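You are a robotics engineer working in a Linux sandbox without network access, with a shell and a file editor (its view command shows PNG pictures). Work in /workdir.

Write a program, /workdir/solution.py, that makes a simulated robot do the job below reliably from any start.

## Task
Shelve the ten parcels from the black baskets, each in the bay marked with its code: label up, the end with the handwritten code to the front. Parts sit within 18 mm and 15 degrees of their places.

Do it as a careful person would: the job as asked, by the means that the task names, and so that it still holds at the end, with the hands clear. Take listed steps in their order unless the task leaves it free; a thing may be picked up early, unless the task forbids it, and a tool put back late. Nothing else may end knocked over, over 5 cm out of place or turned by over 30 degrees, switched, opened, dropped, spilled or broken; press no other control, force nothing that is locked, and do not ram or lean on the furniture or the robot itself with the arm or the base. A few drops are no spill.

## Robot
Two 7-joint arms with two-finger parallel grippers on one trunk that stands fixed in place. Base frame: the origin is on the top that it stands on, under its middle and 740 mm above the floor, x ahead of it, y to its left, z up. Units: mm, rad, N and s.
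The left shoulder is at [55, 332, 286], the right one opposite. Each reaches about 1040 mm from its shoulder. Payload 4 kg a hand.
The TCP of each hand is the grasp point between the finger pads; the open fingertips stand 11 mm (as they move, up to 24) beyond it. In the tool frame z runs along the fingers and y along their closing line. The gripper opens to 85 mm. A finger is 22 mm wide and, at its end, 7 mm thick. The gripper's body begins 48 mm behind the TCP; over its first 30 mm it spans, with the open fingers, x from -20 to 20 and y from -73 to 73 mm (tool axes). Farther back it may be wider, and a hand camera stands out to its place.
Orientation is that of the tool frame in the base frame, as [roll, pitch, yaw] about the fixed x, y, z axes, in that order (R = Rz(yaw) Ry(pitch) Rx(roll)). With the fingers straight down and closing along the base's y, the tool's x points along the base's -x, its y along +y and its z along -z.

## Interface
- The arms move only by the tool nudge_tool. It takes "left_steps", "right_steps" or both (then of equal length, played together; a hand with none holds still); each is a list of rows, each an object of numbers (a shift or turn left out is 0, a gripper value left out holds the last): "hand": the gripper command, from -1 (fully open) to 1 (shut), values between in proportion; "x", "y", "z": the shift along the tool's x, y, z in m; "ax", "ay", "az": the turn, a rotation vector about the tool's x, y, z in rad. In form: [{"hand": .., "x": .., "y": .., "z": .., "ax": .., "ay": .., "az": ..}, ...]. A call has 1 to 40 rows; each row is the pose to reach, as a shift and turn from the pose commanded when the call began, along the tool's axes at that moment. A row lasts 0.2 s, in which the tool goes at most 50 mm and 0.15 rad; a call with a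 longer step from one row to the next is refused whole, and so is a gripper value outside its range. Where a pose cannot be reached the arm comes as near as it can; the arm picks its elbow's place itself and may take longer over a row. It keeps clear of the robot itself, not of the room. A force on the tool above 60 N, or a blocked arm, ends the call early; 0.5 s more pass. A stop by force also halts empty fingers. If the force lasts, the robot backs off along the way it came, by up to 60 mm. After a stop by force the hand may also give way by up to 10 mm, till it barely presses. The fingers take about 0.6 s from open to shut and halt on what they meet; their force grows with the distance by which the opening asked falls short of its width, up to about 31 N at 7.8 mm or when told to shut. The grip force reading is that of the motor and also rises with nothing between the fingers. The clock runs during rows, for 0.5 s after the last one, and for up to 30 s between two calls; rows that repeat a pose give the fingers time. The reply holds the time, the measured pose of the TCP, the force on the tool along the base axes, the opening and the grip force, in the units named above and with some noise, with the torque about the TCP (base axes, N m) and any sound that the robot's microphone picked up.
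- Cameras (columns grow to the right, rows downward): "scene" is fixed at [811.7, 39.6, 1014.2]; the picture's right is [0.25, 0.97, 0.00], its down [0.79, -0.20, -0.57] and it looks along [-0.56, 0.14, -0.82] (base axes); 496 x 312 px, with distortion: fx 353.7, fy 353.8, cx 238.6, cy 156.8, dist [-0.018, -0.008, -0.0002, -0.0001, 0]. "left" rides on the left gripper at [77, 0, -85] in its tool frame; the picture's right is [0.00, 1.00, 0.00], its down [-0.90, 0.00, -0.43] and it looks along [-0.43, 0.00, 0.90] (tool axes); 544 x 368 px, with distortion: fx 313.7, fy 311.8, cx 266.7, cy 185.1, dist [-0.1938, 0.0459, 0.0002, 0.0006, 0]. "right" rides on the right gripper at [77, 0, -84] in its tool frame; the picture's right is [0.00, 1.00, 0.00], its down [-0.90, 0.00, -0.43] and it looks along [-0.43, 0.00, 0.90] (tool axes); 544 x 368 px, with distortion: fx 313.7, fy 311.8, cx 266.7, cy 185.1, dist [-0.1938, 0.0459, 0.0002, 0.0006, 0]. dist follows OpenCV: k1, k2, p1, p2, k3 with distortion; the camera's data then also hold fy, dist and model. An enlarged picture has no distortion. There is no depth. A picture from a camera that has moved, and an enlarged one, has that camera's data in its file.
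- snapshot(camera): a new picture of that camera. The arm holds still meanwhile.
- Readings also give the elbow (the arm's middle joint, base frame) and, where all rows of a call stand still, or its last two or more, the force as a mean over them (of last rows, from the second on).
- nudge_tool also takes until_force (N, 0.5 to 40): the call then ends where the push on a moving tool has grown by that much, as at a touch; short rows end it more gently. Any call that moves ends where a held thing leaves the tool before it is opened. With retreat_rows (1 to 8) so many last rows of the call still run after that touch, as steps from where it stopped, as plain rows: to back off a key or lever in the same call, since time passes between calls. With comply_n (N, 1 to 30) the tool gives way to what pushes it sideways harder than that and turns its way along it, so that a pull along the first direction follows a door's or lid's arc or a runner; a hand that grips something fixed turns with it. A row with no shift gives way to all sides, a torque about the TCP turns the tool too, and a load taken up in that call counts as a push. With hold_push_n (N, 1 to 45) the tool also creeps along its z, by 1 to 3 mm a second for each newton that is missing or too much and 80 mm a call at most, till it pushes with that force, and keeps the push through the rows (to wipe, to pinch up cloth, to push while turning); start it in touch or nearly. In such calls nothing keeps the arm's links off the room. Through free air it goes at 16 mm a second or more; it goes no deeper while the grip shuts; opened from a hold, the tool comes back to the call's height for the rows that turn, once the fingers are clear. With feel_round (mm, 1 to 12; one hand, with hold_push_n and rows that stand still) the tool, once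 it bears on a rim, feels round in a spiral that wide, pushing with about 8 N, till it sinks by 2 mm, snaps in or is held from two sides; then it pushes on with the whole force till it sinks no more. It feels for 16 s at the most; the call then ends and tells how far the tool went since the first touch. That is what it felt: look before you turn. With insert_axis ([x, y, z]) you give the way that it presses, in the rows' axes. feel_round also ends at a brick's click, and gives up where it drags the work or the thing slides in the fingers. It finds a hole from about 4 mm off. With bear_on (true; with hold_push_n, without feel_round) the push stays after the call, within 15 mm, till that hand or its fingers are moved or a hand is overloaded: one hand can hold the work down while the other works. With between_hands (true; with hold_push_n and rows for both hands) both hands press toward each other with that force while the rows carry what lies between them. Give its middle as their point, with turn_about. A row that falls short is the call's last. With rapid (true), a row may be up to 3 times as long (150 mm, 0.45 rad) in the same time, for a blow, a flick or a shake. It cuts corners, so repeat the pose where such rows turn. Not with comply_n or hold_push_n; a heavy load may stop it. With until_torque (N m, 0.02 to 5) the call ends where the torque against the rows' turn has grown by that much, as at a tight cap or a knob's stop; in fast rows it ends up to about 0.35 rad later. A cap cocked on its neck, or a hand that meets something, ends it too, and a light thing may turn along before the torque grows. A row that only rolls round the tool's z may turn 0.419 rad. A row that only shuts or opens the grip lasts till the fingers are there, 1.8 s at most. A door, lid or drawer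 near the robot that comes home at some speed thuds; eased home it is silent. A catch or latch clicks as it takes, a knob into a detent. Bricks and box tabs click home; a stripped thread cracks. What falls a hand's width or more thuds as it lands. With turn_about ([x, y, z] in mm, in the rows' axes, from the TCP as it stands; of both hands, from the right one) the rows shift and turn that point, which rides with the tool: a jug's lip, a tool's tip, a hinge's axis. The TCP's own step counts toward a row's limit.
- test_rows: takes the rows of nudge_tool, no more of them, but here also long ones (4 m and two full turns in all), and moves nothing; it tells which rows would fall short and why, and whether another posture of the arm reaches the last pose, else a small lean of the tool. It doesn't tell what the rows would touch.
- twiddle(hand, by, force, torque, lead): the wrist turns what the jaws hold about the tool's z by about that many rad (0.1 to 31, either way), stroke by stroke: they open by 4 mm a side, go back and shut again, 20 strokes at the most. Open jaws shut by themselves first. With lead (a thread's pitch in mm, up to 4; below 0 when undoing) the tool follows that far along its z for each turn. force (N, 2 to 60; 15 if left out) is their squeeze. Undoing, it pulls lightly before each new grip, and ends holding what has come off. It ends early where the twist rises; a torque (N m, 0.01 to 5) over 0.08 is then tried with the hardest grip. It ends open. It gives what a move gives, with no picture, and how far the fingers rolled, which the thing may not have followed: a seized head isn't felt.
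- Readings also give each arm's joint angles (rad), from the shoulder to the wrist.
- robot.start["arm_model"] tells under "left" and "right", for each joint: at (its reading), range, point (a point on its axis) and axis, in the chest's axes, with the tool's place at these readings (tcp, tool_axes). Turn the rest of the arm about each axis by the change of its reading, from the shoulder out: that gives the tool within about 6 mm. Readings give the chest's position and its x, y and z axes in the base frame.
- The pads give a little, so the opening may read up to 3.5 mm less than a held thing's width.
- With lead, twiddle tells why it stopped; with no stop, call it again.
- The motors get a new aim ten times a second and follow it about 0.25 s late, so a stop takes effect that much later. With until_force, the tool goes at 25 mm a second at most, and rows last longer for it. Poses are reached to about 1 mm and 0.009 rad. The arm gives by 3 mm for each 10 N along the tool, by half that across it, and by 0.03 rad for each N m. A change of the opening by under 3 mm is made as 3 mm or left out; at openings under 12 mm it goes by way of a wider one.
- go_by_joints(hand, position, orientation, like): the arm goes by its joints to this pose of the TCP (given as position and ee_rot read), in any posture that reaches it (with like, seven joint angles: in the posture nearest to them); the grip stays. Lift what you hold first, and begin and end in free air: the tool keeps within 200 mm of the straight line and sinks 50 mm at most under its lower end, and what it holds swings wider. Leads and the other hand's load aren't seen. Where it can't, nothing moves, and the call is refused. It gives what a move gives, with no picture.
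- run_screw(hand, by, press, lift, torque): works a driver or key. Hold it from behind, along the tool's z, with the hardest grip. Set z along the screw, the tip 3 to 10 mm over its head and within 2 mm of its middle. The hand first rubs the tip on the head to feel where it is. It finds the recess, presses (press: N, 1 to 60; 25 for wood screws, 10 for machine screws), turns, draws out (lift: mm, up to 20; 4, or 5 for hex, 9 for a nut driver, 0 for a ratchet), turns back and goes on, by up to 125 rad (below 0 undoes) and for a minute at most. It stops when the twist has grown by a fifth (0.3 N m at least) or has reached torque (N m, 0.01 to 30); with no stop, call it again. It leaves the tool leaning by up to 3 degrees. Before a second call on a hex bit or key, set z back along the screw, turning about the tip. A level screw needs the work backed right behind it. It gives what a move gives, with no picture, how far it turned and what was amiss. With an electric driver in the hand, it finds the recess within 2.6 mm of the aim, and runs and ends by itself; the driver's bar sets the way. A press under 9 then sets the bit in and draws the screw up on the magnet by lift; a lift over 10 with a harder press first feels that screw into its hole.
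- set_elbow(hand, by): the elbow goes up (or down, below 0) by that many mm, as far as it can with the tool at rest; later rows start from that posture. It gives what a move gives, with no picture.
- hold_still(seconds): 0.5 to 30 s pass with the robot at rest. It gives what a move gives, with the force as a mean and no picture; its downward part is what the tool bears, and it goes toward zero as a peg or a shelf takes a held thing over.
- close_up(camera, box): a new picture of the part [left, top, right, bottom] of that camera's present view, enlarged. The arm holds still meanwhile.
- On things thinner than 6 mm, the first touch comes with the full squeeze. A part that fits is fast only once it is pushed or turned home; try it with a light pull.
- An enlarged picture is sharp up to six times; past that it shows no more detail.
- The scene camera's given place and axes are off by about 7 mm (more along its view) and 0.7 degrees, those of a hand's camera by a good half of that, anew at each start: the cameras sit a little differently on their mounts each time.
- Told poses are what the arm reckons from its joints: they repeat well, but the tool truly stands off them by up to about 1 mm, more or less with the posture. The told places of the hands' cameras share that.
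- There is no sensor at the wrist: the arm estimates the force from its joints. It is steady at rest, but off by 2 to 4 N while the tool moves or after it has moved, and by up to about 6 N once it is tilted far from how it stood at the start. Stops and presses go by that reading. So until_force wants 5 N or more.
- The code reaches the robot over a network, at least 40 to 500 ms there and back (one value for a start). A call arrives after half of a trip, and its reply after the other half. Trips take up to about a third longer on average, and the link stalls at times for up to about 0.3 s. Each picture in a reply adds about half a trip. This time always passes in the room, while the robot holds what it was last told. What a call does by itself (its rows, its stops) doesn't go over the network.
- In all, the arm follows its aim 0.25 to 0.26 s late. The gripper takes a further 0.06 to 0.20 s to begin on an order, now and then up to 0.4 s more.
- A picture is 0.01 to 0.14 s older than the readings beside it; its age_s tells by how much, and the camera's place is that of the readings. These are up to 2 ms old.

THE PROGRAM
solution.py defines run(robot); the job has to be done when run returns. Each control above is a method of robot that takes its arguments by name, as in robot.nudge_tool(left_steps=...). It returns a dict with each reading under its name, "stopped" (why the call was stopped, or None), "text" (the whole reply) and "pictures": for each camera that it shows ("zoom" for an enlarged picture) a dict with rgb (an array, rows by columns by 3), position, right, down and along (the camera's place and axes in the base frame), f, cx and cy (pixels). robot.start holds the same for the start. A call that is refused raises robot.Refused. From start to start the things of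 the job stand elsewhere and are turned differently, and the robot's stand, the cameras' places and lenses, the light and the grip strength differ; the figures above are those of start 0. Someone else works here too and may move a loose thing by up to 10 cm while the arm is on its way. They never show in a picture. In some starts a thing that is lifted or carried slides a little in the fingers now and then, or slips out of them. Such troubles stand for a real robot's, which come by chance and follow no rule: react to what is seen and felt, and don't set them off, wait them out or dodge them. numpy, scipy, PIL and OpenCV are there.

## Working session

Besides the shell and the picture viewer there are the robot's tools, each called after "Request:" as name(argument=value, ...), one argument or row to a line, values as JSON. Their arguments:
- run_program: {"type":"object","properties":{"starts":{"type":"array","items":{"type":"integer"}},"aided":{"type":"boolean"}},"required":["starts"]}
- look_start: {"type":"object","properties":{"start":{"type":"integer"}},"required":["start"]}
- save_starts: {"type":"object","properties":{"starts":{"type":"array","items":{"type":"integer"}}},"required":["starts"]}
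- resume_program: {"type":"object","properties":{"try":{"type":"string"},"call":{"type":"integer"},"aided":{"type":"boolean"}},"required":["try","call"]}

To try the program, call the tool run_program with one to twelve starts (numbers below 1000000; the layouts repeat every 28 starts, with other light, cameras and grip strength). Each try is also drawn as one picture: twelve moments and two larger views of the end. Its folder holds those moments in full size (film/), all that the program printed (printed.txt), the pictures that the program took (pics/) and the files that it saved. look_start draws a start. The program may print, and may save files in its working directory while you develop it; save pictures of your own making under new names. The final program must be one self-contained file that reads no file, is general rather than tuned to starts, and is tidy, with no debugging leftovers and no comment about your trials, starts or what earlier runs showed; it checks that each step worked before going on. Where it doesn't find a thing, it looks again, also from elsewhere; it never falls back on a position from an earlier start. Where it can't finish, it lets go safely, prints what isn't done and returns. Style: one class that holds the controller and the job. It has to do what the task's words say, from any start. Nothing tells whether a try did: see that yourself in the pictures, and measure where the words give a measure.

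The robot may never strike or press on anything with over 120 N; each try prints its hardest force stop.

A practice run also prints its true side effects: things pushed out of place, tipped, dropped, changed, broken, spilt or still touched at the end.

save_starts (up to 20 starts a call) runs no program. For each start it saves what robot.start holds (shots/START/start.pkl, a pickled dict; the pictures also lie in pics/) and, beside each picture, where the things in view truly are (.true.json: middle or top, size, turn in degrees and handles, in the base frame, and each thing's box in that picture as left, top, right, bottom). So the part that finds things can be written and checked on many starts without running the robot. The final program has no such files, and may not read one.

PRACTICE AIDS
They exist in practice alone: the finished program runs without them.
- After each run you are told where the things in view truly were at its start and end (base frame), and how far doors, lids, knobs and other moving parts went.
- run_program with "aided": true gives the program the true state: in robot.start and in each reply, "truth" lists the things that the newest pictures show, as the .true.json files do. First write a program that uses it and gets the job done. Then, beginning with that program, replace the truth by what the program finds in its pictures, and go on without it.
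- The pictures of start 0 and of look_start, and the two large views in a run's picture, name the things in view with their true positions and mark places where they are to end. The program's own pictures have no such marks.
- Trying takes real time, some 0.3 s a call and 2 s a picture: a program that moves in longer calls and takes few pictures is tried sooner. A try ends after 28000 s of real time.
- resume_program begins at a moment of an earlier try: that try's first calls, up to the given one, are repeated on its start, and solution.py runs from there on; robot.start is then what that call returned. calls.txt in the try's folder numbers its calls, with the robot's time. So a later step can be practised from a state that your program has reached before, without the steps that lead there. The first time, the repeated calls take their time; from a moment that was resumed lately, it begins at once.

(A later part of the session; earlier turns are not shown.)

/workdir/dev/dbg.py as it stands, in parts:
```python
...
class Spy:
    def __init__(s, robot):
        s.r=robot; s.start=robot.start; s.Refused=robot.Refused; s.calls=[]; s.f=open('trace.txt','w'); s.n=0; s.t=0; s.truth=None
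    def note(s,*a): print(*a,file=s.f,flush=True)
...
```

```bash
cd /workdir && sed -n 850,1270p dev/core.py
```

```text
            if parcel.located:
                shadow = cast(eye, parcel.centre + self.corners(parcel, 3) @ parcel.axes.T, centre[2])
                cv2.fillConvexPoly(mask, cv2.convexHull(np.int32((shadow - points[0, 0])[:, 1::-1] / step + 0.5)), 0)
        mask = cv2.morphologyEx(mask, cv2.MORPH_OPEN, np.ones((3, 3)))
        patches = ndimage.label(cv2.dilate(mask, np.ones((31, 31))))[0] * mask
        areas = np.bincount(patches[mask > 0], minlength=1) * step ** 2
        return points[patches == areas.argmax()] if areas.max() > 700 else None

    def fit_box(self, size, sights, middle, starts):
        """The middle and axes of the box whose outline agrees best with the patches seen: (view, points)."""
        corners = np.array(list(itertools.product((-0.5, 0.5), repeat=3))) * size
        ways = np.array([heading(yaw)[0] for yaw in np.radians(range(0, 360, 10))]).T
        bounds = [(self.camera(view)[0], points[0, 2], (points @ ways).max(axis=0) + 1) for view, points in sights]

        def misses(values, axes):
            points = values[:3] + corners @ (turn(values[3:] / 50) @ axes).T
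            over = np.ravel([(cast(eye, points, height) @ ways).max(axis=0) - far for eye, height, far in bounds])
            return np.where(over > 0, 0.4 * over, over)

        fits = [(optimize.least_squares(misses, np.r_[middle, 0, 0, 0], args=(axes,), loss="arctan", f_scale=3,
                                        x_scale=5, max_nfev=60), axes) for axes in starts]
        fit, axes = min(fits, key=lambda pair: pair[0].cost)
        return fit.x[:3], turn(fit.x[3:] / 50) @ axes

    def inspect(self, parcel, near):
        """Look from all sides at a parcel that has tumbled, and take its pose from its outline and its label."""
        under = [b[5] for b in self.low_blocks() if clearance(np.r_[near[:2], -50][None], b)[0] < 0]
        near, sights, close = np.r_[near[:2], max(under) + 35], [], []
        for yaw in self.bearing(near) + np.radians([-135, -45, 45, 135]):
            if self.aim(near + heading(yaw) @ [115, 0, 205], yaw, 0.1):
                view = self.snapshot()
                points = self.stray_cardboard(view, near, 130)
                if points is not None:
                    sights.append((view, points))
                    close.append(self.close_up(view, points.mean(axis=0), 125))
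        if len(sights) < 2:
            return
        lying = (np.eye(3), turn([np.pi / 2, 0, 0]), turn([0, np.pi / 2, 0]))
        middle, box = self.fit_box(parcel.size, sights, near,
                                   [heading(yaw) @ axes for yaw in np.radians(range(0, 180, 30)) for axes in lying])
        labels, hidden = [], []
        for roll, flip in itertools.product(range(4), range(2)):
            axes = box @ turn([roll * np.pi / 2, 0, 0]) @ heading(flip * np.pi)
            centre = middle + axes[:, 2] * parcel.size[2 - roll % 2] / 2
            facing = [axes[:, 2] @ (view.place - centre) / np.linalg.norm(view.place - centre) for view in close]
            labels += [self.seek_label(parcel, view, centre, axes) for view, cosine in zip(close, facing) if cosine > 0.2]
            hidden.append((-max(facing) - roll % 2, axes))
        label = max(labels, key=lambda fit: fit.score, default=None)
        axes = label.axes if label and label.score > 0.7 else max(hidden, key=lambda face: face[0])[1]
        middle, axes = self.fit_box(parcel.size, sights, middle, [axes])
        if label and label.score > 0.92:
            middle, axes = label.centre - label.axes[:, 2] * parcel.size[2] / 2, label.axes
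        if abs(axes[2]).max() > np.cos(0.08):
            axes = levelled(axes)
        parcel.centre, parcel.axes, parcel.located = middle + axes[:, 2] * parcel.size[2] / 2, axes, True

    def look_for(self, parcel, near):
        """Find a parcel that is not where it was thought to be: first near a point, then all over the work."""
        parcel.located = False
        self.set_gap(FULL_GAP)
        basket = self.basket_at(near, 0)
        for point in [basket.centre if basket else near] + self.lookouts(near):
            view = self.overview(point)
            self.recognise(view, point)
            if self.sideways(point):
                self.note_basket(view, point)
            for _ in range(2):
                stray = None if parcel.located else self.stray_cardboard(view, np.r_[point[:2], USUAL_TOP], 300)
                if stray is None:
                    break
                offset, point = np.linalg.norm((stray.mean(axis=0) - view.place)[:2]), stray.mean(axis=0)
                if offset < 50:
                    break
                view = self.overview(point)
                self.recognise(view, point)
            if not parcel.located and stray is not None:
                self.inspect(parcel, point)
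            if parcel.located:
                return

    def seat(self, parcel):
        """How the parcel sits in the hand, as its pose in the tool frame; None if its label doesn't show there."""
        view, (position, axes), hits = self.snapshot(), self.pose(), []
        image, pattern = [cv2.GaussianBlur(a, (0, 0), 1.2) for a in (view.paper, parcel.texture)]
        size = np.multiply(pattern.shape, TEXTURE_STEP) + [80, 4]
        for pitch, height in itertools.product(np.radians(range(-48, 49, 8)), range(-26, 23, 4)):
            plane = axes @ FLIP @ turn([0, pitch, 0])
            centre = position + plane[:, 2] * height
            strip = print_on(self.sample(view, image, grid(centre, plane, size, TEXTURE_STEP))[0])
            score, shift = best_match(cv2.GaussianBlur(strip, (0, 0), 1.2), pattern)
            hits.append((score, centre + plane[:, :2] @ shift * TEXTURE_STEP, plane))
        fit = self.fit_label(parcel, view, IN_GRIP, max(hits, key=lambda hit: hit[0])[1:], (2, 1.2))
        return ((fit.centre - position) @ axes, axes.T @ fit.axes) if fit.score > 0.85 else None

    def goal(self, parcel):
        """The parcel's pose in its bay: in the middle, and a little off the back rim."""
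        ahead = 0.25 * (BAY_DEPTH - parcel.size[0]) / 2 - BAY_SETBACK
        offset = parcel.bay.offset * [1, 1, 0] + [ahead, 0, parcel.bay.shelf + parcel.size[2]]
        return self.rack.front + heading(self.rack.yaw) @ offset, heading(self.rack.yaw)

    def in_bay(self, parcel):
        goal, goal_axes = self.goal(parcel)
        return parcel.located and np.linalg.norm(parcel.centre - goal) < 8 \
            and np.linalg.norm(rotvec(goal_axes.T @ parcel.axes)) < 0.14

    def check_rack(self):
        """Look once more at both tiers, and search for whatever is no longer in its bay."""
        doubtful = []
        for back, _, shelf in TIERS:
            tier = self.rack.front + heading(self.rack.yaw) @ [-back - BAY_SETBACK, 0, shelf]
            self.aim(tier + heading(self.rack.yaw) @ [100, 0, 310], self.rack.yaw, 0.1)
            view = self.snapshot()
            for parcel in self.parcels:
                if parcel.bay.shelf == shelf and self.in_bay(parcel):
                    fit = self.fit_label(parcel, view, FLAT, (parcel.centre, parcel.axes))
                    if fit.score > 0.88:
                        parcel.centre, parcel.axes = fit.centre, fit.axes
                    else:
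                        doubtful.append(parcel)
        for parcel in doubtful:
            self.look_for(parcel, parcel.centre)

    # ------------------------------------------------------------------ planning

    def tall_blocks(self):
        """The wall, the robot's mast and the bases of its arms."""
        return [block((ELBOW_LIMIT - 150, 0), 0, 200, 3000, 2000), block((-10, 0), 0, 50, 50, 2000)] \
            + [block(model["point"][0], 0, 100, 100, 350) for model in self.robot.start["arm_model"].values()]

    def fixed_blocks(self):
        """The table, the foot of the mast, the rack with its dividers and rims, and the baskets' walls."""
        table = BASKET_FLOOR if self.rack else TIERS[-1][2] + DIVIDER_HEIGHT
        blocks = [block((0, 0), 0, 3000, 3000, table), block((0, 0), 0, 156, 56, 102)]
        for back, _, shelf in TIERS if self.rack else ():
            yaw, width = self.rack.yaw, BAY_PITCH * BAYS_PER_TIER
            middle = self.rack.front + heading(yaw) @ [-back - BAY_SETBACK, 0, 0]
            blocks.append(block(middle, yaw, 2 * BAY_SETBACK + 2, width + 12, shelf))
            blocks.append(block(middle - heading(yaw)[:, 0] * BAY_SETBACK, yaw, 4, width, shelf + DIVIDER_HEIGHT))
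            for side in np.linspace(-width / 2, width / 2, BAYS_PER_TIER + 1):
                blocks.append(block(middle + heading(yaw)[:, 1] * side, yaw, BAY_DEPTH, 4, shelf + DIVIDER_HEIGHT))
        for basket, side in itertools.product(self.baskets, range(4)):
            yaw = basket.yaw + side * np.pi / 2
            middle = basket.centre + heading(yaw)[:, 0] * (BASKET_SIZE[side % 2] - BASKET_WALL) / 2
            blocks.append(block(middle, yaw, BASKET_WALL, BASKET_SIZE[1 - side % 2], BASKET_RIM))
        return blocks

    def low_blocks(self, but=()):
        """All that the hand can pass over, but for some parcels."""
        return self.fixed_blocks() + [self.parcel_block(p, (p.centre, p.axes)) for p in self.parcels
                                      if p.located and not any(p is other for other in but)]

    def corners(self, parcel, margin=0):
        """Points round the parcel, in its own frame."""
        shares = itertools.product((-0.5, -0.25, 0, 0.25, 0.5), (-0.5, 0, 0.5), (-0.5, 0.5))
        return np.array(list(shares)) * (parcel.size + 2 * margin) - UP * parcel.size[2] / 2

    def parcel_block(self, parcel, pose):
        centre, axes = pose
        yaw = yaw_of(axes[:, [np.argmin(abs(axes[2]))]])
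        points = self.corners(parcel) @ axes.T @ heading(yaw)
        low, high = points.min(axis=0), points.max(axis=0)
        return block(centre + heading(yaw) @ (low + high) / 2, yaw, *(high - low)[:2], centre[2] + high[2])

    def grips(self, parcel, axes, width, places):
        """Grips with these axes at each (TCP, cost), with the fingers opened more or less and off centre or not."""
        return [SimpleNamespace(at=at, axes=axes, width=width, gap=min(width + spare, FULL_GAP), aside=aside,
                                cost=cost + 3 / (spare / 2 - abs(aside)) + abs(aside) / 10, watched=False)
                for at, cost in places
                for spare, aside in ((20, 0), (14, 0), (9, 0), (6, 0), (16, 4.5), (16, -4.5), (10, 2.5), (10, -2.5))]

    def usual_grips(self, parcel):
        """Grips from above on a parcel's sides, with its label in the camera's view."""
        places = [(np.array([along, 0, tip_reach(parcel.size[1] - 2) - depth]), ((30 - depth) / 8) ** 2 + (along / 10) ** 2)
                  for depth in (30, 26, 22, 18, 14, 10) for along in (0, 7, -7, 14, -14, 22, -22)]
        grips = self.grips(parcel, FLIP, parcel.size[1], places)
        for grip in grips:
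            grip.watched = True
        return grips

    def hands(self, grips, pose, parting=False):
        """The hand's outline for each grip on a parcel in this pose, as it comes down and shuts or as it lets go."""
        outlines = [hand_outline(g.width + 8) if parting
                    else np.vstack([hand_outline(g.gap) + [0, g.aside, 0], hand_outline(g.width)[:24]]) for g in grips]
        return np.array([g.at + outline @ g.axes.T for g, outline in zip(grips, outlines)]) @ pose[1].T + pose[0]

    def waiting(self):
        return [p for p in self.parcels if p.located and p.tries < MOST_TRIES and not self.in_bay(p)]

    def next_move(self):
        """Parcels that lie outside the baskets come first, before others in their bays hem them in."""
        waiting = self.waiting()
        astray = [p for p in waiting if self.basket_at(p.centre, 15) is None]
        return self.plan(astray) or self.plan_rescue(astray) or self.plan(waiting) or self.plan_rescue(waiting)

    def plan(self, parcels):
        """The next move straight into a bay, from the order that leaves the fingers the most room; or None."""
        ready = [p for p in parcels if p.axes[2, 2] > 0.9 and len(p.balked) < 2]
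        fixed = self.low_blocks(but=ready) + self.tall_blocks()
        before = [self.parcel_block(p, (p.centre, p.axes)) for p in ready]
        after = [self.parcel_block(p, self.goal(p)) for p in ready]

        def crowding(points, blocks):
            room = clearance(points, blocks)
            return np.where(room > 0.5, np.maximum(0, 5 - room) ** 2 / 4, BLOCKED)

        tables = []
        for parcel in ready:
            grips, pose, goal = self.usual_grips(parcel), (parcel.centre, parcel.axes), self.goal(parcel)
            taking, leaving = self.hands(grips, pose), self.hands(grips, goal, parting=True)
            top = self.corners(parcel, -8)[1::2] + 12 * UP
            bodies = np.vstack([pose[0] + top @ pose[1].T, goal[0] + (top - UP * (parcel.size[2] - 15)) @ goal[1].T])
            both = np.concatenate([taking, leaving, np.broadcast_to(bodies, (len(grips), *bodies.shape))], axis=1)
            tables.append((grips, [grip.cost for grip in grips] + crowding(both, fixed + parcel.shunned).max(axis=1),
                           crowding(both, before), crowding(both, after)))

        def step(number, left):
            """The cost and the grip of taking this parcel first of those left, and those left after it."""
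            rest, gone = tuple(n for n in left if n != number), [n for n in range(len(ready)) if n not in left]
            grips, cost, unmoved, moved = tables[number]
            total = cost + unmoved[:, rest].sum(axis=1) + moved[:, gone].sum(axis=1)
            return total.min(), grips[total.argmin()], rest

        @functools.lru_cache(maxsize=None)
        def least(left):
            return min((cost + least(rest) for cost, _, rest in (step(n, left) for n in left)), default=0)

        moves = []
        for number, parcel in enumerate(ready):
            cost, grip, rest = step(number, range(len(ready)))
            if cost < BLOCKED:
                away = np.linalg.norm(parcel.centre - self.pose()[0])
                moves.append((cost + least(rest) + away / 1000, parcel, grip, self.goal(parcel)))
        return min(moves, key=lambda move: move[0])[1:] if moves else None

    def rescue_grips(self, parcel, pose, blocks):
        """The free grips on a parcel however it lies, each with the side that it can turn up; the best first."""
        upward, grips = pose[1][2], []
        for closing, way in itertools.product((1, 2), (1, -1)):
            if abs(upward[closing]) > 0.75:
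                continue
            across, vertical = way * np.eye(3)[closing], max((0, 3 - closing), key=lambda n: abs(upward[n]))
            top = np.sign(upward[vertical]) * np.eye(3)[vertical]
            side = np.cross(across, top)
            high, wide = abs(top) @ parcel.size / 2, abs(side) @ parcel.size / 2
            leans = [(lean, False) for lean in (0, 0.4, -0.4, 0.75, -0.75, 0.95, -0.95)]
            for lean, turning in leans + [(lean, True) for lean in (0.62, -0.62, 0.78, -0.78, 0.95, -0.95)]:
                offsets = [np.sign(lean) * (wide - 20)] if turning else np.linspace(-1, 1, 7) * (wide - 4)
                places = [(top * (high - sink) + side * offset - UP * parcel.size[2] / 2,
                           ((14 - sink) / 8) ** 2 + (offset / 15) ** 2 + 2 * abs(abs(lean) - 0.78 * turning))
                          for sink in (14, 8, 1, -6) for offset in offsets]
                along = -np.cos(lean) * top - np.sin(lean) * side
                axes = np.array([np.cross(across, along), across, along]).T
                for grip in self.grips(parcel, axes, parcel.size[closing], places):
                    grip.top = np.sign(lean) * side if turning else top
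                    if upward @ along < -0.5 and turns_to_go(grip.top) + turning <= turns_to_go(top):
                        grips.append(grip)
        if not grips:
            return []
        for grip, room in zip(grips, clearance(self.hands(grips, pose), blocks).min(axis=1)):
            grip.cost += max(0, 8 - room) ** 2 / 4 if room > 0 else BLOCKED
        best = {}
        for grip in sorted(grips, key=lambda grip: grip.cost + 15 * turns_to_go(grip.top)):
            if grip.cost < BLOCKED:
                best.setdefault((*grip.axes.flat, *grip.top), grip)
        return list(best.values())

    def reaches(self, pose, grip):
        """Whether the arm can come down to this grip from high above it, with its elbow well off the wall."""
        position, axes = tool_pose(pose, grip)
        joints = self.posture(position + 200 * UP, axes)
        if joints is None or self.posture(position, axes) is None:
            return False
        path = self.foresee(joints, [(position + height * UP, axes) for height in range(180, -1, -20)])
        return path.elbow_room > 30 and not path.wound

    def open_places(self, parcel, grip, blocks):
        """Poses in the baskets in which this grip can set the parcel down, those with the most room first."""
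        upright = np.array([np.cross(grip.axes[:, 1], grip.top), grip.axes[:, 1], grip.top])
        places = []
        for basket, along, across, yaw in itertools.product(
                self.baskets, (0, 50, -50, 100, -100), (0, 30, -30), np.radians(range(0, 360, 30))):
            axes = heading(basket.yaw + yaw) @ upright
            middle = basket.centre + heading(basket.yaw) @ [along, across, 0]
            middle[2] = BASKET_FLOOR + abs(grip.top) @ parcel.size / 2
            pose = middle + axes[:, 2] * parcel.size[2] / 2, axes
            hand = clearance(self.hands([grip], pose, parting=True)[0], blocks).min()
            body = clearance((pose[0] + self.corners(parcel) @ axes.T) * [1, 1, 0] + UP * BASKET_RIM, blocks).min()
            if min(hand, body) > 6:
                away = np.linalg.norm(middle - parcel.centre)
                places.append((away / 50 + np.hypot(along, across) / 30 - min(hand, 20) - body - axes[0, 0], pose))
        return [pose for _, pose in sorted(places, key=lambda place: place[0])]

    def plan_rescue(self, parcels):
        """A move that brings a tumbled or hemmed-in parcel into the open, nearer to label up if it can; or None."""
        for parcel in sorted(parcels, key=lambda p: (p.axes[2, 2] > 0.9, -p.centre[2])):
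            pose, blocks = (parcel.centre, parcel.axes), self.low_blocks(but=[parcel]) + self.tall_blocks()
            for grip in self.rescue_grips(parcel, pose, blocks + parcel.shunned):
                if any(np.allclose(grip.axes, axes) for axes in parcel.balked) or not self.reaches(pose, grip):
                    continue
                for place in self.open_places(parcel, grip, blocks)[:40]:
                    to_go = turns_to_go(grip.top)
                    if self.reaches(place, grip) and (to_go == 0 or any(
                            turns_to_go(then.top) < to_go and self.reaches(place, then)
                            for then in self.rescue_grips(parcel, place, blocks))):
                        return parcel, grip, place
        return None

    # ------------------------------------------------------------------ handling

    def approach(self, parcel, grip):
        """The tool's pose round the parcel, and that above it with the fingertips clear of all parcels near."""
        position, axes = tool_pose((parcel.centre, parcel.axes), grip)
        position = position + axes[:, 1] * grip.aside
        clear = 42 + max(self.parcel_block(p, (p.centre, p.axes))[5] for p in self.parcels
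                         if p.located and np.linalg.norm(p.centre - parcel.centre) < 125)
        rising = UP - axes[2, 1] * axes[:, 1]
        return (position, axes), (position + rising / rising[2] * (clear - position[2]), axes)

    def has_left(self, parcel, pose):
        shifts = self.corners(parcel) @ (parcel.axes - pose[1]).T + parcel.centre - pose[0]
        return np.linalg.norm(shifts, axis=1).max() > 6

    def take(self, parcel, grip):
        """Grip the parcel. True if it is in the hand; otherwise the hand is clear and the parcel looked up anew."""
        planned = parcel.centre, parcel.axes
        around, above = self.approach(parcel, grip)
        if not self.travel(*above, above[0][2] - around[0][2]):
            return False
        self.set_gap(grip.gap)
        if grip.watched and not self.refresh(parcel, self.snapshot()):
            self.look_for(parcel, planned[0])
            return False
        if self.has_left(parcel, planned):
            return False
        around, above = self.approach(parcel, grip)
        if self.line(*above) and self.gently(*around):
            self.set_gap(grip.width - 5)
            if not self.holds():
                self.set_gap(grip.width - 12)
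            if self.holds() and (self.gap() < grip.width + 2.2 or self.lowest_tip() > BASKET_RIM):
                return True
            if self.holds():
                # More than the parcel is in the jaws, perhaps a basket's wall: next time stay over its rim.
                parcel.shunned = [block(parcel.centre, 0, 400, 400, BASKET_RIM + 1)]
            self.set_gap(grip.gap)
        self.line(*above)
        self.look_for(parcel, parcel.centre)
        return False

    def set_down(self, parcel, grip, first_seat, pose):
        """Carry the held parcel to a pose and lower it till it rests there. True if it does."""
        position, axes = tool_pose(pose, grip)
        if not any(self.travel(position + 36 * UP, axes, 36) for _ in range(2) if self.holds()):
            return False
        seat = first_seat and self.seat(parcel)
        if seat:
            # The squeezed label looks a little farther off than it is, in both pictures alike.
            bias = np.clip(first_seat[0] + grip.at @ grip.axes, -4, 4)
            axes = axes @ turn([0, rotvec(first_seat[1] @ seat[1].T)[1], 0])
            position = pose[0] - axes @ ((seat[0] - bias) * [1, 0, 1])
            self.line(position + 22 * UP, axes)
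        if self.holds() and self.gently(position + 6 * UP, axes):
            self.line(position - 5 * UP, axes, 2.0, until_force=6)
        rest = self.pose()[0]
        if self.holds() and rest[2] - position[2] < (8 if seat else 25):
            return True
        self.line(rest + 40 * UP, axes)
        return False

    def move(self, parcel, grip, goal):
        """Take a parcel to a pose, or else back to where it was, and see where it ends up."""
        parcel.tries += 1
        planned = parcel.centre, parcel.axes
        if not self.take(parcel, grip):
            parcel.balked += [] if self.has_left(parcel, planned) else [grip.axes]
            return
        seat = self.seat(parcel) if grip.watched else None
        origin, corners = (parcel.centre, parcel.axes), (self.corners(parcel) - grip.at) @ grip.axes
        parcel.located, parcel.balked, self.load = False, [], np.vstack([corners, corners + [0, 0, SLIDE]])
        rest = next((pose for pose in (goal, origin) if self.holds() and self.set_down(parcel, grip, seat, pose)), None)
        if rest is None and self.holds():
            self.gently(self.pose()[0] * [1, 1, 0], self.pose()[1])
        self.set_gap(self.gap() + 9)
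        self.load = NO_LOAD
        position, axes = self.pose()
        self.line(position + 62 * UP, axes)
        if rest:
            (parcel.centre, parcel.axes), parcel.located = rest, True
        if not (rest and grip.watched and self.refresh(parcel, self.snapshot())):
            self.look_for(parcel, position)

    def run(self):
        for shift in (0, 45):
            if len(self.parcels) < PARCEL_COUNT:
                self.survey(shift)
        for _ in range(3):
            while move := self.next_move():
                self.move(*move)
            if self.parcels:
                self.check_rack()
            if all(map(self.in_bay, self.parcels)):
                break
            for parcel in self.parcels:
                parcel.balked = []
                if not self.in_bay(parcel):
                    self.look_for(parcel, parcel.centre)
        self.park()
        undone = PARCEL_COUNT - sum(map(self.in_bay, self.parcels))
        if undone:
            print(f"Not done: {undone} of the {PARCEL_COUNT} parcels are not in their bays.")


def run(robot):
    ParcelShelver(robot).run()
```

```bash
cd /workdir && sed -i 's/s.n=0; s.t=0$/s.n=0; s.t=0; s.truth=None/' dev/dbg.py && grep -n "s.truth=None" dev/dbg.py && cat tmp/sb.py && python3 tmp/sb.py 021 | cut -c1-220 | head -80
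```

```text
7:        s.r=robot; s.start=robot.start; s.Refused=robot.Refused; s.calls=[]; s.f=open('trace.txt','w'); s.n=0; s.t=0; s.truth=None
import sys,re,glob
for d in sorted(glob.glob(f'/workdir/runs/{sys.argv[1]}_*')):
    L=open(d+'/trace.txt').read().split('\n');print('==',d.split('/')[-1],'min ex',min(float(m) for m in re.findall(r' ex (\S+)',' '.join(L))),open(d+'/printed.txt').read().replace('\n',' ')[:90])
    for i,l in enumerate(L):
        touch='as much as was asked' in l
        if touch and any(x.startswith('set_down') and 'True' in x for x in L[i+1:i+2]): continue
        if l.startswith('look_for') and L[i-1].startswith('inspect'): continue
        if l.startswith('plan_rescue'): 
            m=re.match(r'plan_rescue -> \(P(\S-\S).*at=(\[.*?\]) axes=R(\[.*?\]).*gap=(\S+).*top=(\[.*?\])\} \((\[.*?\])',l);print(i,' rescue',*[re.sub(r'\.\d+| ','',g) for g in m.groups()]);continue
        if 'STOP' in l or 'out of reach' in l or 'leant' in l or re.match(r'(refresh|take).*False',l) or l.startswith(('look_for','Trace','inspect','SAB')):
            l=re.sub(r' q \[.*?\] ex \S+| F \[.*?\]| cpu\d+| -> None|heard: thud|\(\w+ hand\): |, approached as far as the arm can','',l);l=re.sub(r'(\d)\.\d+',r'\1',l).replace(', ',',')
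            print(i,l[:int(sys.argv[2]) if len(sys.argv)>2 else 110])
== 021_start28 min ex -58.0 tries 10 
== 021_start29 min ex -66.1 tries 11 
129   #90 t166 nudge n30 [413,-111,147] gap 40 0 STOP in row 5 the held thing left the tool
137 look_for P7-5[413,-111,52]R[0,0,164]
== 021_start30 min ex -55.1 tries 12 
173   #119 t234 nudge n30 [233,-721,269] gap 48 0 STOP in row 8 the held thing left the tool 
182 look_for P7-2[221,-729,74]R[0,0,84]
211 refresh P4-1[121,-769,59]R[0,0,-172] -> False 
216 look_for P4-1[194,-727,59]R[0,0,-171]
217 take P4-1[194,-727,59]R[0,0,-171] -> False
== 021_start31 min ex -77.1 tries 13 
126   #89 t191 nudge n26 [276,-49,278] gap 44 0 STOP in row 14 the held thing left the tool 
134 look_for P4-2[285,5,93]R[0,0,42]
140 take P4-2[286,6,86]R[4,-6,42] -> False 
266   #183 t392 nudge n31 [369,-569,150] gap 40 0 STOP in row 5 the held thing left the tool
274 look_for P7-5[369,-575,52]R[0,0,174]
== 021_start32 min ex -68.9 tries 10 
== 021_start33 min ex -56.0 tries 11 
103   #72 t116 nudge n17 [72,-643,65] gap 65 0 STOP in row 14 the force on the tool changed by as much as was aske
104   #73 t117 nudge n7 [71,-644,64] gap 66 0 STOP in row 4 the force on the tool changed by as much as was asked
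110 look_for P7-3[66,-671,49]R[0,0,-18]
111 take P7-3[66,-671,49]R[0,0,-18] -> False
== 021_start34 min ex -65.8 tries 10 
== 021_start35 min ex -68.9 tries 11 
196   #136 t270 nudge n30 [279,-633,230] gap 49 0 STOP in row 7 the held thing left the tool
204 look_for P7-2[284,-639,74]R[0,0,-98]
== 021_start36 min ex -92.1 CRASH (parcel, point)     ~~~~~~~~~~~~^^^^^^^^^^^^^^^   File "solution.py", line 1307, in 
201   #139 t228 nudge n32 [196,-31,230] gap 41 0 STOP in row 21 the held thing left the tool 
209 look_for P4-1[231,-58,59]R[0,0,-65]
221   #152 t249 nudge n21 [231,-53,231] gap 40 0 STOP in row 9 the held thing left the tool 
229 look_for P4-1[234,-60,59]R[0,0,-65]
241   #165 t272 nudge n20 [229,-6,231] gap 41 0 STOP in row 12 the held thing left the tool 
274 Traceback (most recent call last):
== 021_start37 min ex -67.0 tries 12 
121 refresh P4-2[266,-10,56]R[0,0,96] -> False 
126 look_for P4-2[239,37,56]R[0,0,96]
127 take P4-2[239,37,56]R[0,0,96] -> False
302   #207 t358 nudge n32 [138,-688,232] gap 42 0 STOP in row 18 the held thing left the tool 
310 look_for P4-1[134,-710,58]R[0,0,-102]
== 021_start38 min ex -70.9 tries 12 
153   #106 t206 nudge n26 [388,36,170] gap 48 0 STOP in row 6 the held thing left the tool
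163 look_for P7-1[386,47,61]R[0,0,-7]
178   #122 t250 set_e n0 [171,-32,128] gap 52 18  right hand out of reach: row 1
245 refresh P4-1[86,-697,58]R[0,0,157] -> False 
250 look_for P4-1[165,-703,58]R[0,0,157]
251 take P4-1[165,-703,58]R[0,0,157] -> False
== 021_start39 min ex -89.8 tries 12 
198 refresh P4-1[152,-147,59]R[0,0,174] -> False 
203 look_for P4-1[221,-152,59]R[0,0,174]
204 take P4-1[221,-152,59]R[0,0,174] -> False
264   #180 t317 nudge n28 [131,641,223] gap 41 0 STOP in row 9 the held thing left the tool 
272 look_for P4-4[103,651,47]R[0,0,78]
```

```bash
cd /workdir && sed -n 188,280p runs/021_start36/trace.txt | cut -c1-230
```

```text
  #130 snapshot
refresh P7-2[356.9, 173.1, 109.2]R[-0.0, 0.0, 0.6] -> True 
plan -> (P4-1[177.6, -139.4, 59.0]R[0.0, 0.0, -172.9] {at=[0.0, 0.0, -8.1] axes=R[180.0, 0.0, 0.0] width=47.24 gap=67.24 aside=0 cost=0.30 watched=True} ([217.8, 94.2, 190.0] R[0.0, 0.0, 0.1])) 
  #131 t214 nudge n27 [194.4, -111.6, 181.6] q [1.0, 0.5, -0.4, 1.6, 0.2, 1.0, 1.2] ex 183.0 gap 62.3 0.0 F [-0.8, -1.6, 1.9] 
  #132 t216 nudge n7 [177.6, -138.8, 101.2] q [1.0, 0.7, -0.4, 1.7, 0.4, 0.9, 1.4] ex 199.1 gap 62.3 0.0 F [0.2, -1.5, 0.6] 
  #133 t217 nudge n1 [177.7, -138.9, 101.3] q [1.0, 0.7, -0.4, 1.7, 0.4, 0.9, 1.4] ex 199.1 gap 67.6 0.2 F [0.4, -1.4, 0.7] 
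  #134 snapshot
refresh P4-1[178.0, -140.1, 59.1]R[0.0, 0.0, -173.0] -> True 
  #135 t218 nudge n2 [178.7, -140.3, 101.2] q [1.0, 0.7, -0.4, 1.7, 0.4, 0.9, 1.4] ex 202.0 gap 67.6 0.0 F [0.2, -1.8, 0.4] 
  #136 t221 nudge n12 [177.6, -140.1, 50.9] q [1.1, 0.8, -0.4, 1.7, 0.4, 0.8, 1.3] ex 206.0 gap 67.6 0.1 F [-0.3, -1.8, 0.5] 
  #137 t223 nudge n1 [177.5, -140.2, 51.0] q [1.1, 0.8, -0.4, 1.7, 0.4, 0.8, 1.3] ex 206.0 gap 47.7 23.8 F [-0.3, -1.9, 1.0] 
take P4-1[178.0, -140.1, 59.1]R[0.0, 0.0, -173.0] -> True 
  #138 snapshot
seat P4-1[178.0, -140.1, 59.1]R[0.0, 0.0, -173.0] -> ([-1.7, 0.2, -7.2] R[-180.0, -0.3, -0.0]) 
  #139 t228 nudge n32 [196.4, -31.1, 230.4] q [1.0, 0.3, -0.2, 1.8, 0.1, 1.1, 0.3] ex 124.1 gap 41.9 0.1 F [0.4, -1.8, 0.6] STOP in row 21 (left hand): the held thing left the tool heard: thud
set_down P4-1[178.0, -140.1, 59.1]R[0.0, 0.0, -173.0]? -> False 
  #140 t229 nudge n1 [196.5, -31.0, 230.4] q [1.0, 0.3, -0.2, 1.8, 0.1, 1.1, 0.3] ex 124.1 gap 50.8 0.0 F [0.2, -1.6, 0.6] 
  #141 t230 nudge n3 [196.7, -30.8, 292.9] q [1.0, 0.2, -0.2, 1.7, 0.1, 1.3, 0.4] ex 111.9 gap 50.8 0.0 F [-1.1, -1.3, -0.1] 
  #142 t231 nudge n1 [196.6, -30.8, 292.5] q [1.0, 0.2, -0.2, 1.7, 0.1, 1.3, 0.4] ex 111.9 gap 84.9 0.0 F [-1.0, -1.7, 0.0] 
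  #143 t232 nudge n4 [288.0, -46.2, 328.5] q [0.8, 0.2, -0.2, 1.6, -0.1, 1.1, 0.7] ex 115.1 gap 84.9 0.1 F [1.1, -2.2, 0.3] 
  #144 snapshot
find_basket view -> {centre=[287.8, -89.3, 34.0] yaw=0.02 sure=True} 
look_for P4-1[231.6, -58.6, 59.0]R[0.0, 0.0, -65.9] -> None cpu5
plan -> (P4-1[231.6, -58.6, 59.0]R[0.0, 0.0, -65.9] {at=[0.0, 0.0, -8.1] axes=R[180.0, 0.0, 0.0] width=47.24 gap=67.24 aside=0 cost=0.30 watched=True} ([217.8, 94.2, 190.0] R[0.0, 0.0, 0.1])) 
  #145 t240 nudge n8 [230.8, -57.0, 100.4] q [1.1, 0.5, -0.1, 1.9, 0.0, 0.7, -0.0] ex 162.9 gap 84.9 0.0 F [-0.5, -1.5, -0.6] 
  #146 t241 nudge n1 [230.9, -57.0, 100.5] q [1.1, 0.5, -0.1, 1.9, 0.0, 0.7, -0.0] ex 162.9 gap 66.7 0.0 F [-0.4, -1.3, -0.6] 
  #147 snapshot
refresh P4-1[232.1, -58.9, 59.2]R[0.0, 0.0, -66.0] -> True 
  #148 t242 nudge n2 [231.5, -58.3, 101.5] q [1.1, 0.5, -0.1, 1.9, 0.1, 0.7, -0.0] ex 160.9 gap 66.7 0.1 F [-0.1, -1.4, -0.5] 
  #149 t245 nudge n12 [232.4, -59.2, 51.0] q [1.1, 0.6, -0.1, 1.9, 0.1, 0.6, -0.1] ex 176.9 gap 66.7 0.0 F [0.2, -1.9, 0.5] 
  #150 t247 nudge n1 [232.5, -59.3, 51.4] q [1.1, 0.6, -0.1, 1.9, 0.1, 0.6, -0.1] ex 176.9 gap 47.7 22.6 F [0.4, -2.2, 0.4] 
take P4-1[232.1, -58.9, 59.2]R[0.0, 0.0, -66.0] -> True 
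  #151 snapshot
seat P4-1[232.1, -58.9, 59.2]R[0.0, 0.0, -66.0] -> ([-1.3, 0.8, -7.2] R[-180.0, -0.8, -0.2]) 
  #152 t249 nudge n21 [231.9, -53.6, 231.9] q [1.1, 0.3, -0.1, 1.7, 0.0, 1.1, -0.1] ex 130.1 gap 40.9 0.1 F [-0.7, -1.5, 0.1] STOP in row 9 (left hand): the held thing left the tool heard: thud
set_down P4-1[232.1, -58.9, 59.2]R[0.0, 0.0, -66.0]? -> False 
  #153 t250 nudge n1 [232.0, -53.7, 231.9] q [1.1, 0.3, -0.1, 1.7, 0.0, 1.1, -0.1] ex 130.1 gap 49.9 0.1 F [-0.3, -1.5, -0.2] 
  #154 t251 nudge n3 [231.7, -53.2, 293.9] q [1.1, 0.3, -0.1, 1.6, 0.0, 1.3, -0.1] ex 120.0 gap 49.9 0.1 F [-0.3, -1.8, 0.6] 
  #155 t252 nudge n1 [231.7, -53.2, 293.6] q [1.1, 0.3, -0.1, 1.6, 0.0, 1.3, -0.1] ex 120.0 gap 85.2 0.0 F [-0.1, -2.0, 0.6] 
  #156 t255 nudge n8 [288.0, -45.7, 328.7] q [0.8, 0.2, -0.1, 1.6, -0.1, 1.1, 0.7] ex 112.8 gap 85.2 0.0 F [-0.2, -2.7, 0.4] 
  #157 snapshot
find_basket view -> {centre=[287.7, -89.6, 34.0] yaw=0.02 sure=True} 
look_for P4-1[234.4, -60.5, 59.0]R[0.0, 0.0, -65.5] -> None cpu5
plan -> (P4-1[234.4, -60.5, 59.0]R[0.0, 0.0, -65.5] {at=[0.0, 0.0, -8.1] axes=R[180.0, 0.0, 0.0] width=47.24 gap=67.24 aside=0 cost=0.30 watched=True} ([217.8, 94.2, 190.0] R[0.0, 0.0, 0.1])) 
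  #158 t263 nudge n8 [232.9, -60.6, 100.8] q [1.1, 0.5, -0.0, 1.9, 0.0, 0.7, -0.0] ex 158.0 gap 85.2 0.1 F [0.1, -1.5, 1.1] 
  #159 t264 nudge n1 [233.0, -60.5, 100.8] q [1.1, 0.5, -0.0, 1.9, 0.0, 0.7, -0.0] ex 158.0 gap 67.3 0.1 F [0.1, -1.4, 1.2] 
  #160 snapshot
refresh P4-1[234.9, -60.8, 59.1]R[0.0, 0.0, -65.3] -> True 
  #161 t265 nudge n2 [234.9, -60.9, 101.3] q [1.1, 0.5, -0.0, 1.9, 0.0, 0.7, -0.0] ex 156.0 gap 67.3 0.0 F [-0.2, -1.9, 0.9] 
  #162 t268 nudge n12 [234.8, -60.9, 51.0] q [1.1, 0.6, -0.0, 1.9, 0.0, 0.6, -0.0] ex 172.1 gap 67.3 0.1 F [1.1, -1.3, -0.2] 
  #163 t269 nudge n1 [234.9, -61.1, 51.4] q [1.1, 0.6, -0.0, 1.9, 0.0, 0.6, -0.0] ex 172.1 gap 47.7 25.4 F [1.1, -1.2, -0.5] 
take P4-1[234.9, -60.8, 59.1]R[0.0, 0.0, -65.3] -> True 
  #164 snapshot
seat P4-1[234.9, -60.8, 59.1]R[0.0, 0.0, -65.3] -> ([-1.4, 0.3, -6.9] R[-180.0, -0.8, -0.0]) 
  #165 t272 nudge n20 [229.4, -6.9, 231.3] q [1.1, 0.2, 0.0, 1.8, -0.0, 1.1, -0.3] ex 107.9 gap 41.9 0.0 F [-1.0, -1.6, -0.4] STOP in row 12 (left hand): the held thing left the tool heard: thud
set_down P4-1[234.9, -60.8, 59.1]R[0.0, 0.0, -65.3]? -> False 
  #166 t273 nudge n1 [229.6, -6.7, 231.3] q [1.1, 0.2, 0.0, 1.8, -0.0, 1.1, -0.3] ex 107.9 gap 51.1 0.0 F [-0.3, -1.7, 0.6] 
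  #167 t274 nudge n3 [229.4, -7.0, 293.9] q [1.1, 0.2, 0.0, 1.7, -0.0, 1.3, -0.4] ex 97.9 gap 51.1 0.1 F [0.6, -0.3, -0.4] 
  #168 t275 nudge n1 [229.5, -7.0, 293.7] q [1.1, 0.2, 0.0, 1.7, -0.0, 1.3, -0.4] ex 98.1 gap 85.2 0.1 F [0.3, -0.1, 0.0] 
  #169 t278 nudge n11 [287.8, -46.1, 328.0] q [0.9, 0.2, -0.0, 1.6, -0.2, 1.1, 0.7] ex 110.1 gap 85.2 0.1 F [0.8, -1.6, 0.2] 
  #170 snapshot
find_basket view -> {centre=[287.9, -88.5, 34.0] yaw=0.02 sure=True} 
stray_cardboard view -> arr1236 
  #171 t284 nudge n4 [200.8, -33.2, 328.4] q [1.0, 0.0, -0.1, 1.8, -0.1, 1.1, 0.5] ex 72.8 gap 85.2 0.1 F [0.2, -1.9, 0.3] 
  #172 snapshot
stray_cardboard view -> arr1168 
  #173 t294 nudge n22 [170.7, -63.8, 167.5] q [1.0, 0.4, -0.4, 1.9, 0.3, 0.8, 2.0] ex 146.0 gap 85.2 0.1 F [0.7, -0.4, -0.4] 
  #174 snapshot
stray_cardboard view -> arr1490 
  #175 close_up
  #176 t298 nudge n15 [184.9, -103.4, 166.9] q [1.3, 0.5, 0.0, 1.6, 0.1, 1.1, 0.7] ex 115.2 gap 85.2 0.1 F [0.1, -0.6, 1.1] 
  #177 snapshot
stray_cardboard view -> arr1429 
  #178 close_up
  #179 t301 nudge n15 [224.8, -90.3, 167.9] q [1.4, 0.5, 0.4, 1.6, -0.3, 1.1, -0.5] ex 105.1 gap 85.2 0.1 F [0.7, -2.2, 0.5] 
  #180 snapshot
stray_cardboard view -> arr1550 
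  #181 close_up
  #182 t303 nudge n4 [225.3, -90.1, 251.9] q [1.4, 0.4, 0.4, 1.5, -0.2, 1.3, -0.5] ex 98.1 gap 85.2 0.0 F [-0.5, -1.4, -0.9] 
  #183 t309 go_by n0 [211.2, -49.6, 252.9] q [1.1, 0.2, -0.0, 1.8, -0.1, 1.1, -2.2] ex 108.9 gap 85.2 0.0 F [-0.1, -3.1, -0.1] 
  #184 t310 nudge n4 [210.7, -50.1, 167.0] q [1.1, 0.4, -0.0, 1.9, -0.1, 0.8, -2.2] ex 131.1 gap 85.2 0.1 F [0.2, -1.8, 0.3] 
swing -> True 
  #185 snapshot
stray_cardboard view -> arr1701 
  #186 close_up
fit_box -> ([198.3, -76.1, 27.4] R[88.5, -0.0, 152.6]) 
fit_box -> ([198.3, -76.1, 27.4] R[91.5, 0.0, -27.4]) 
Traceback (most recent call last):
  File "solution.py", line 1319, in run
    try: job.run()
         ~~~~~~~^^
  File "solution.py", line 1247, in run
    self.move(*move)
```

```bash
cd /workdir && cat dev/core.py dev/dbg.py > solution.py && python3 -c "import ast;ast.parse(open('solution.py').read())" && cat tmp/ev.py
```

```text
import sys,re,glob
for d in sorted(glob.glob(f'/workdir/runs/{sys.argv[1]}_*')):
    L=open(d+'/trace.txt').read().split('\n');print('==',d.split('/')[-1],'min elbow x',min(float(m) for m in re.findall(r' ex (\S+)',' '.join(L))),'swings',sum(l.startswith('swing') for l in L),[l[12:] for l in L if l.startswith('match_codes')],[l[23:27] for l in L if l.startswith('find_tag')])
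    first=None
    for i,l in enumerate(L):
        touch='as much as was asked' in l
        bad=('STOP' in l and not touch) or (touch and not any(x.startswith('set_down') and 'True' in x for x in L[i+1:i+2])) or 'REFUSED' in l or re.match(r'(refresh|swing|take|set_down).*False',l) or re.match(r'(seat).*-> None',l) or l.startswith(('look_for','Trace','inspect','SAB')) or (l.startswith('plan_rescue') and 'None' not in l) or 'out of reach' in l or 'leant' in l or 'sound' in l or 'heard' in l or 'thud' in l
        if bad: print(i,re.sub(r' q \[.*?\] ex \S+| F \[.*?\]','',l)[:int(sys.argv[2]) if len(sys.argv)>2 else 150])
        m=re.match(r'seat P(\S-\S).*-> \(\[(.*?)\] R\[(.*?)\]',l)
        if l.startswith('take'): first=None
        if m:
            v=eval('['+m[2]+','+m[3]+']')
            if first and max(abs(a-b) for a,b in zip([*v[:3],v[4]],[*first[:3],first[4]]))>2.5: print(i,'  slid',m[1],[round(a-b) for a,b in zip([*v[:3],v[4]],[*first[:3],first[4]])])
            first=v
```

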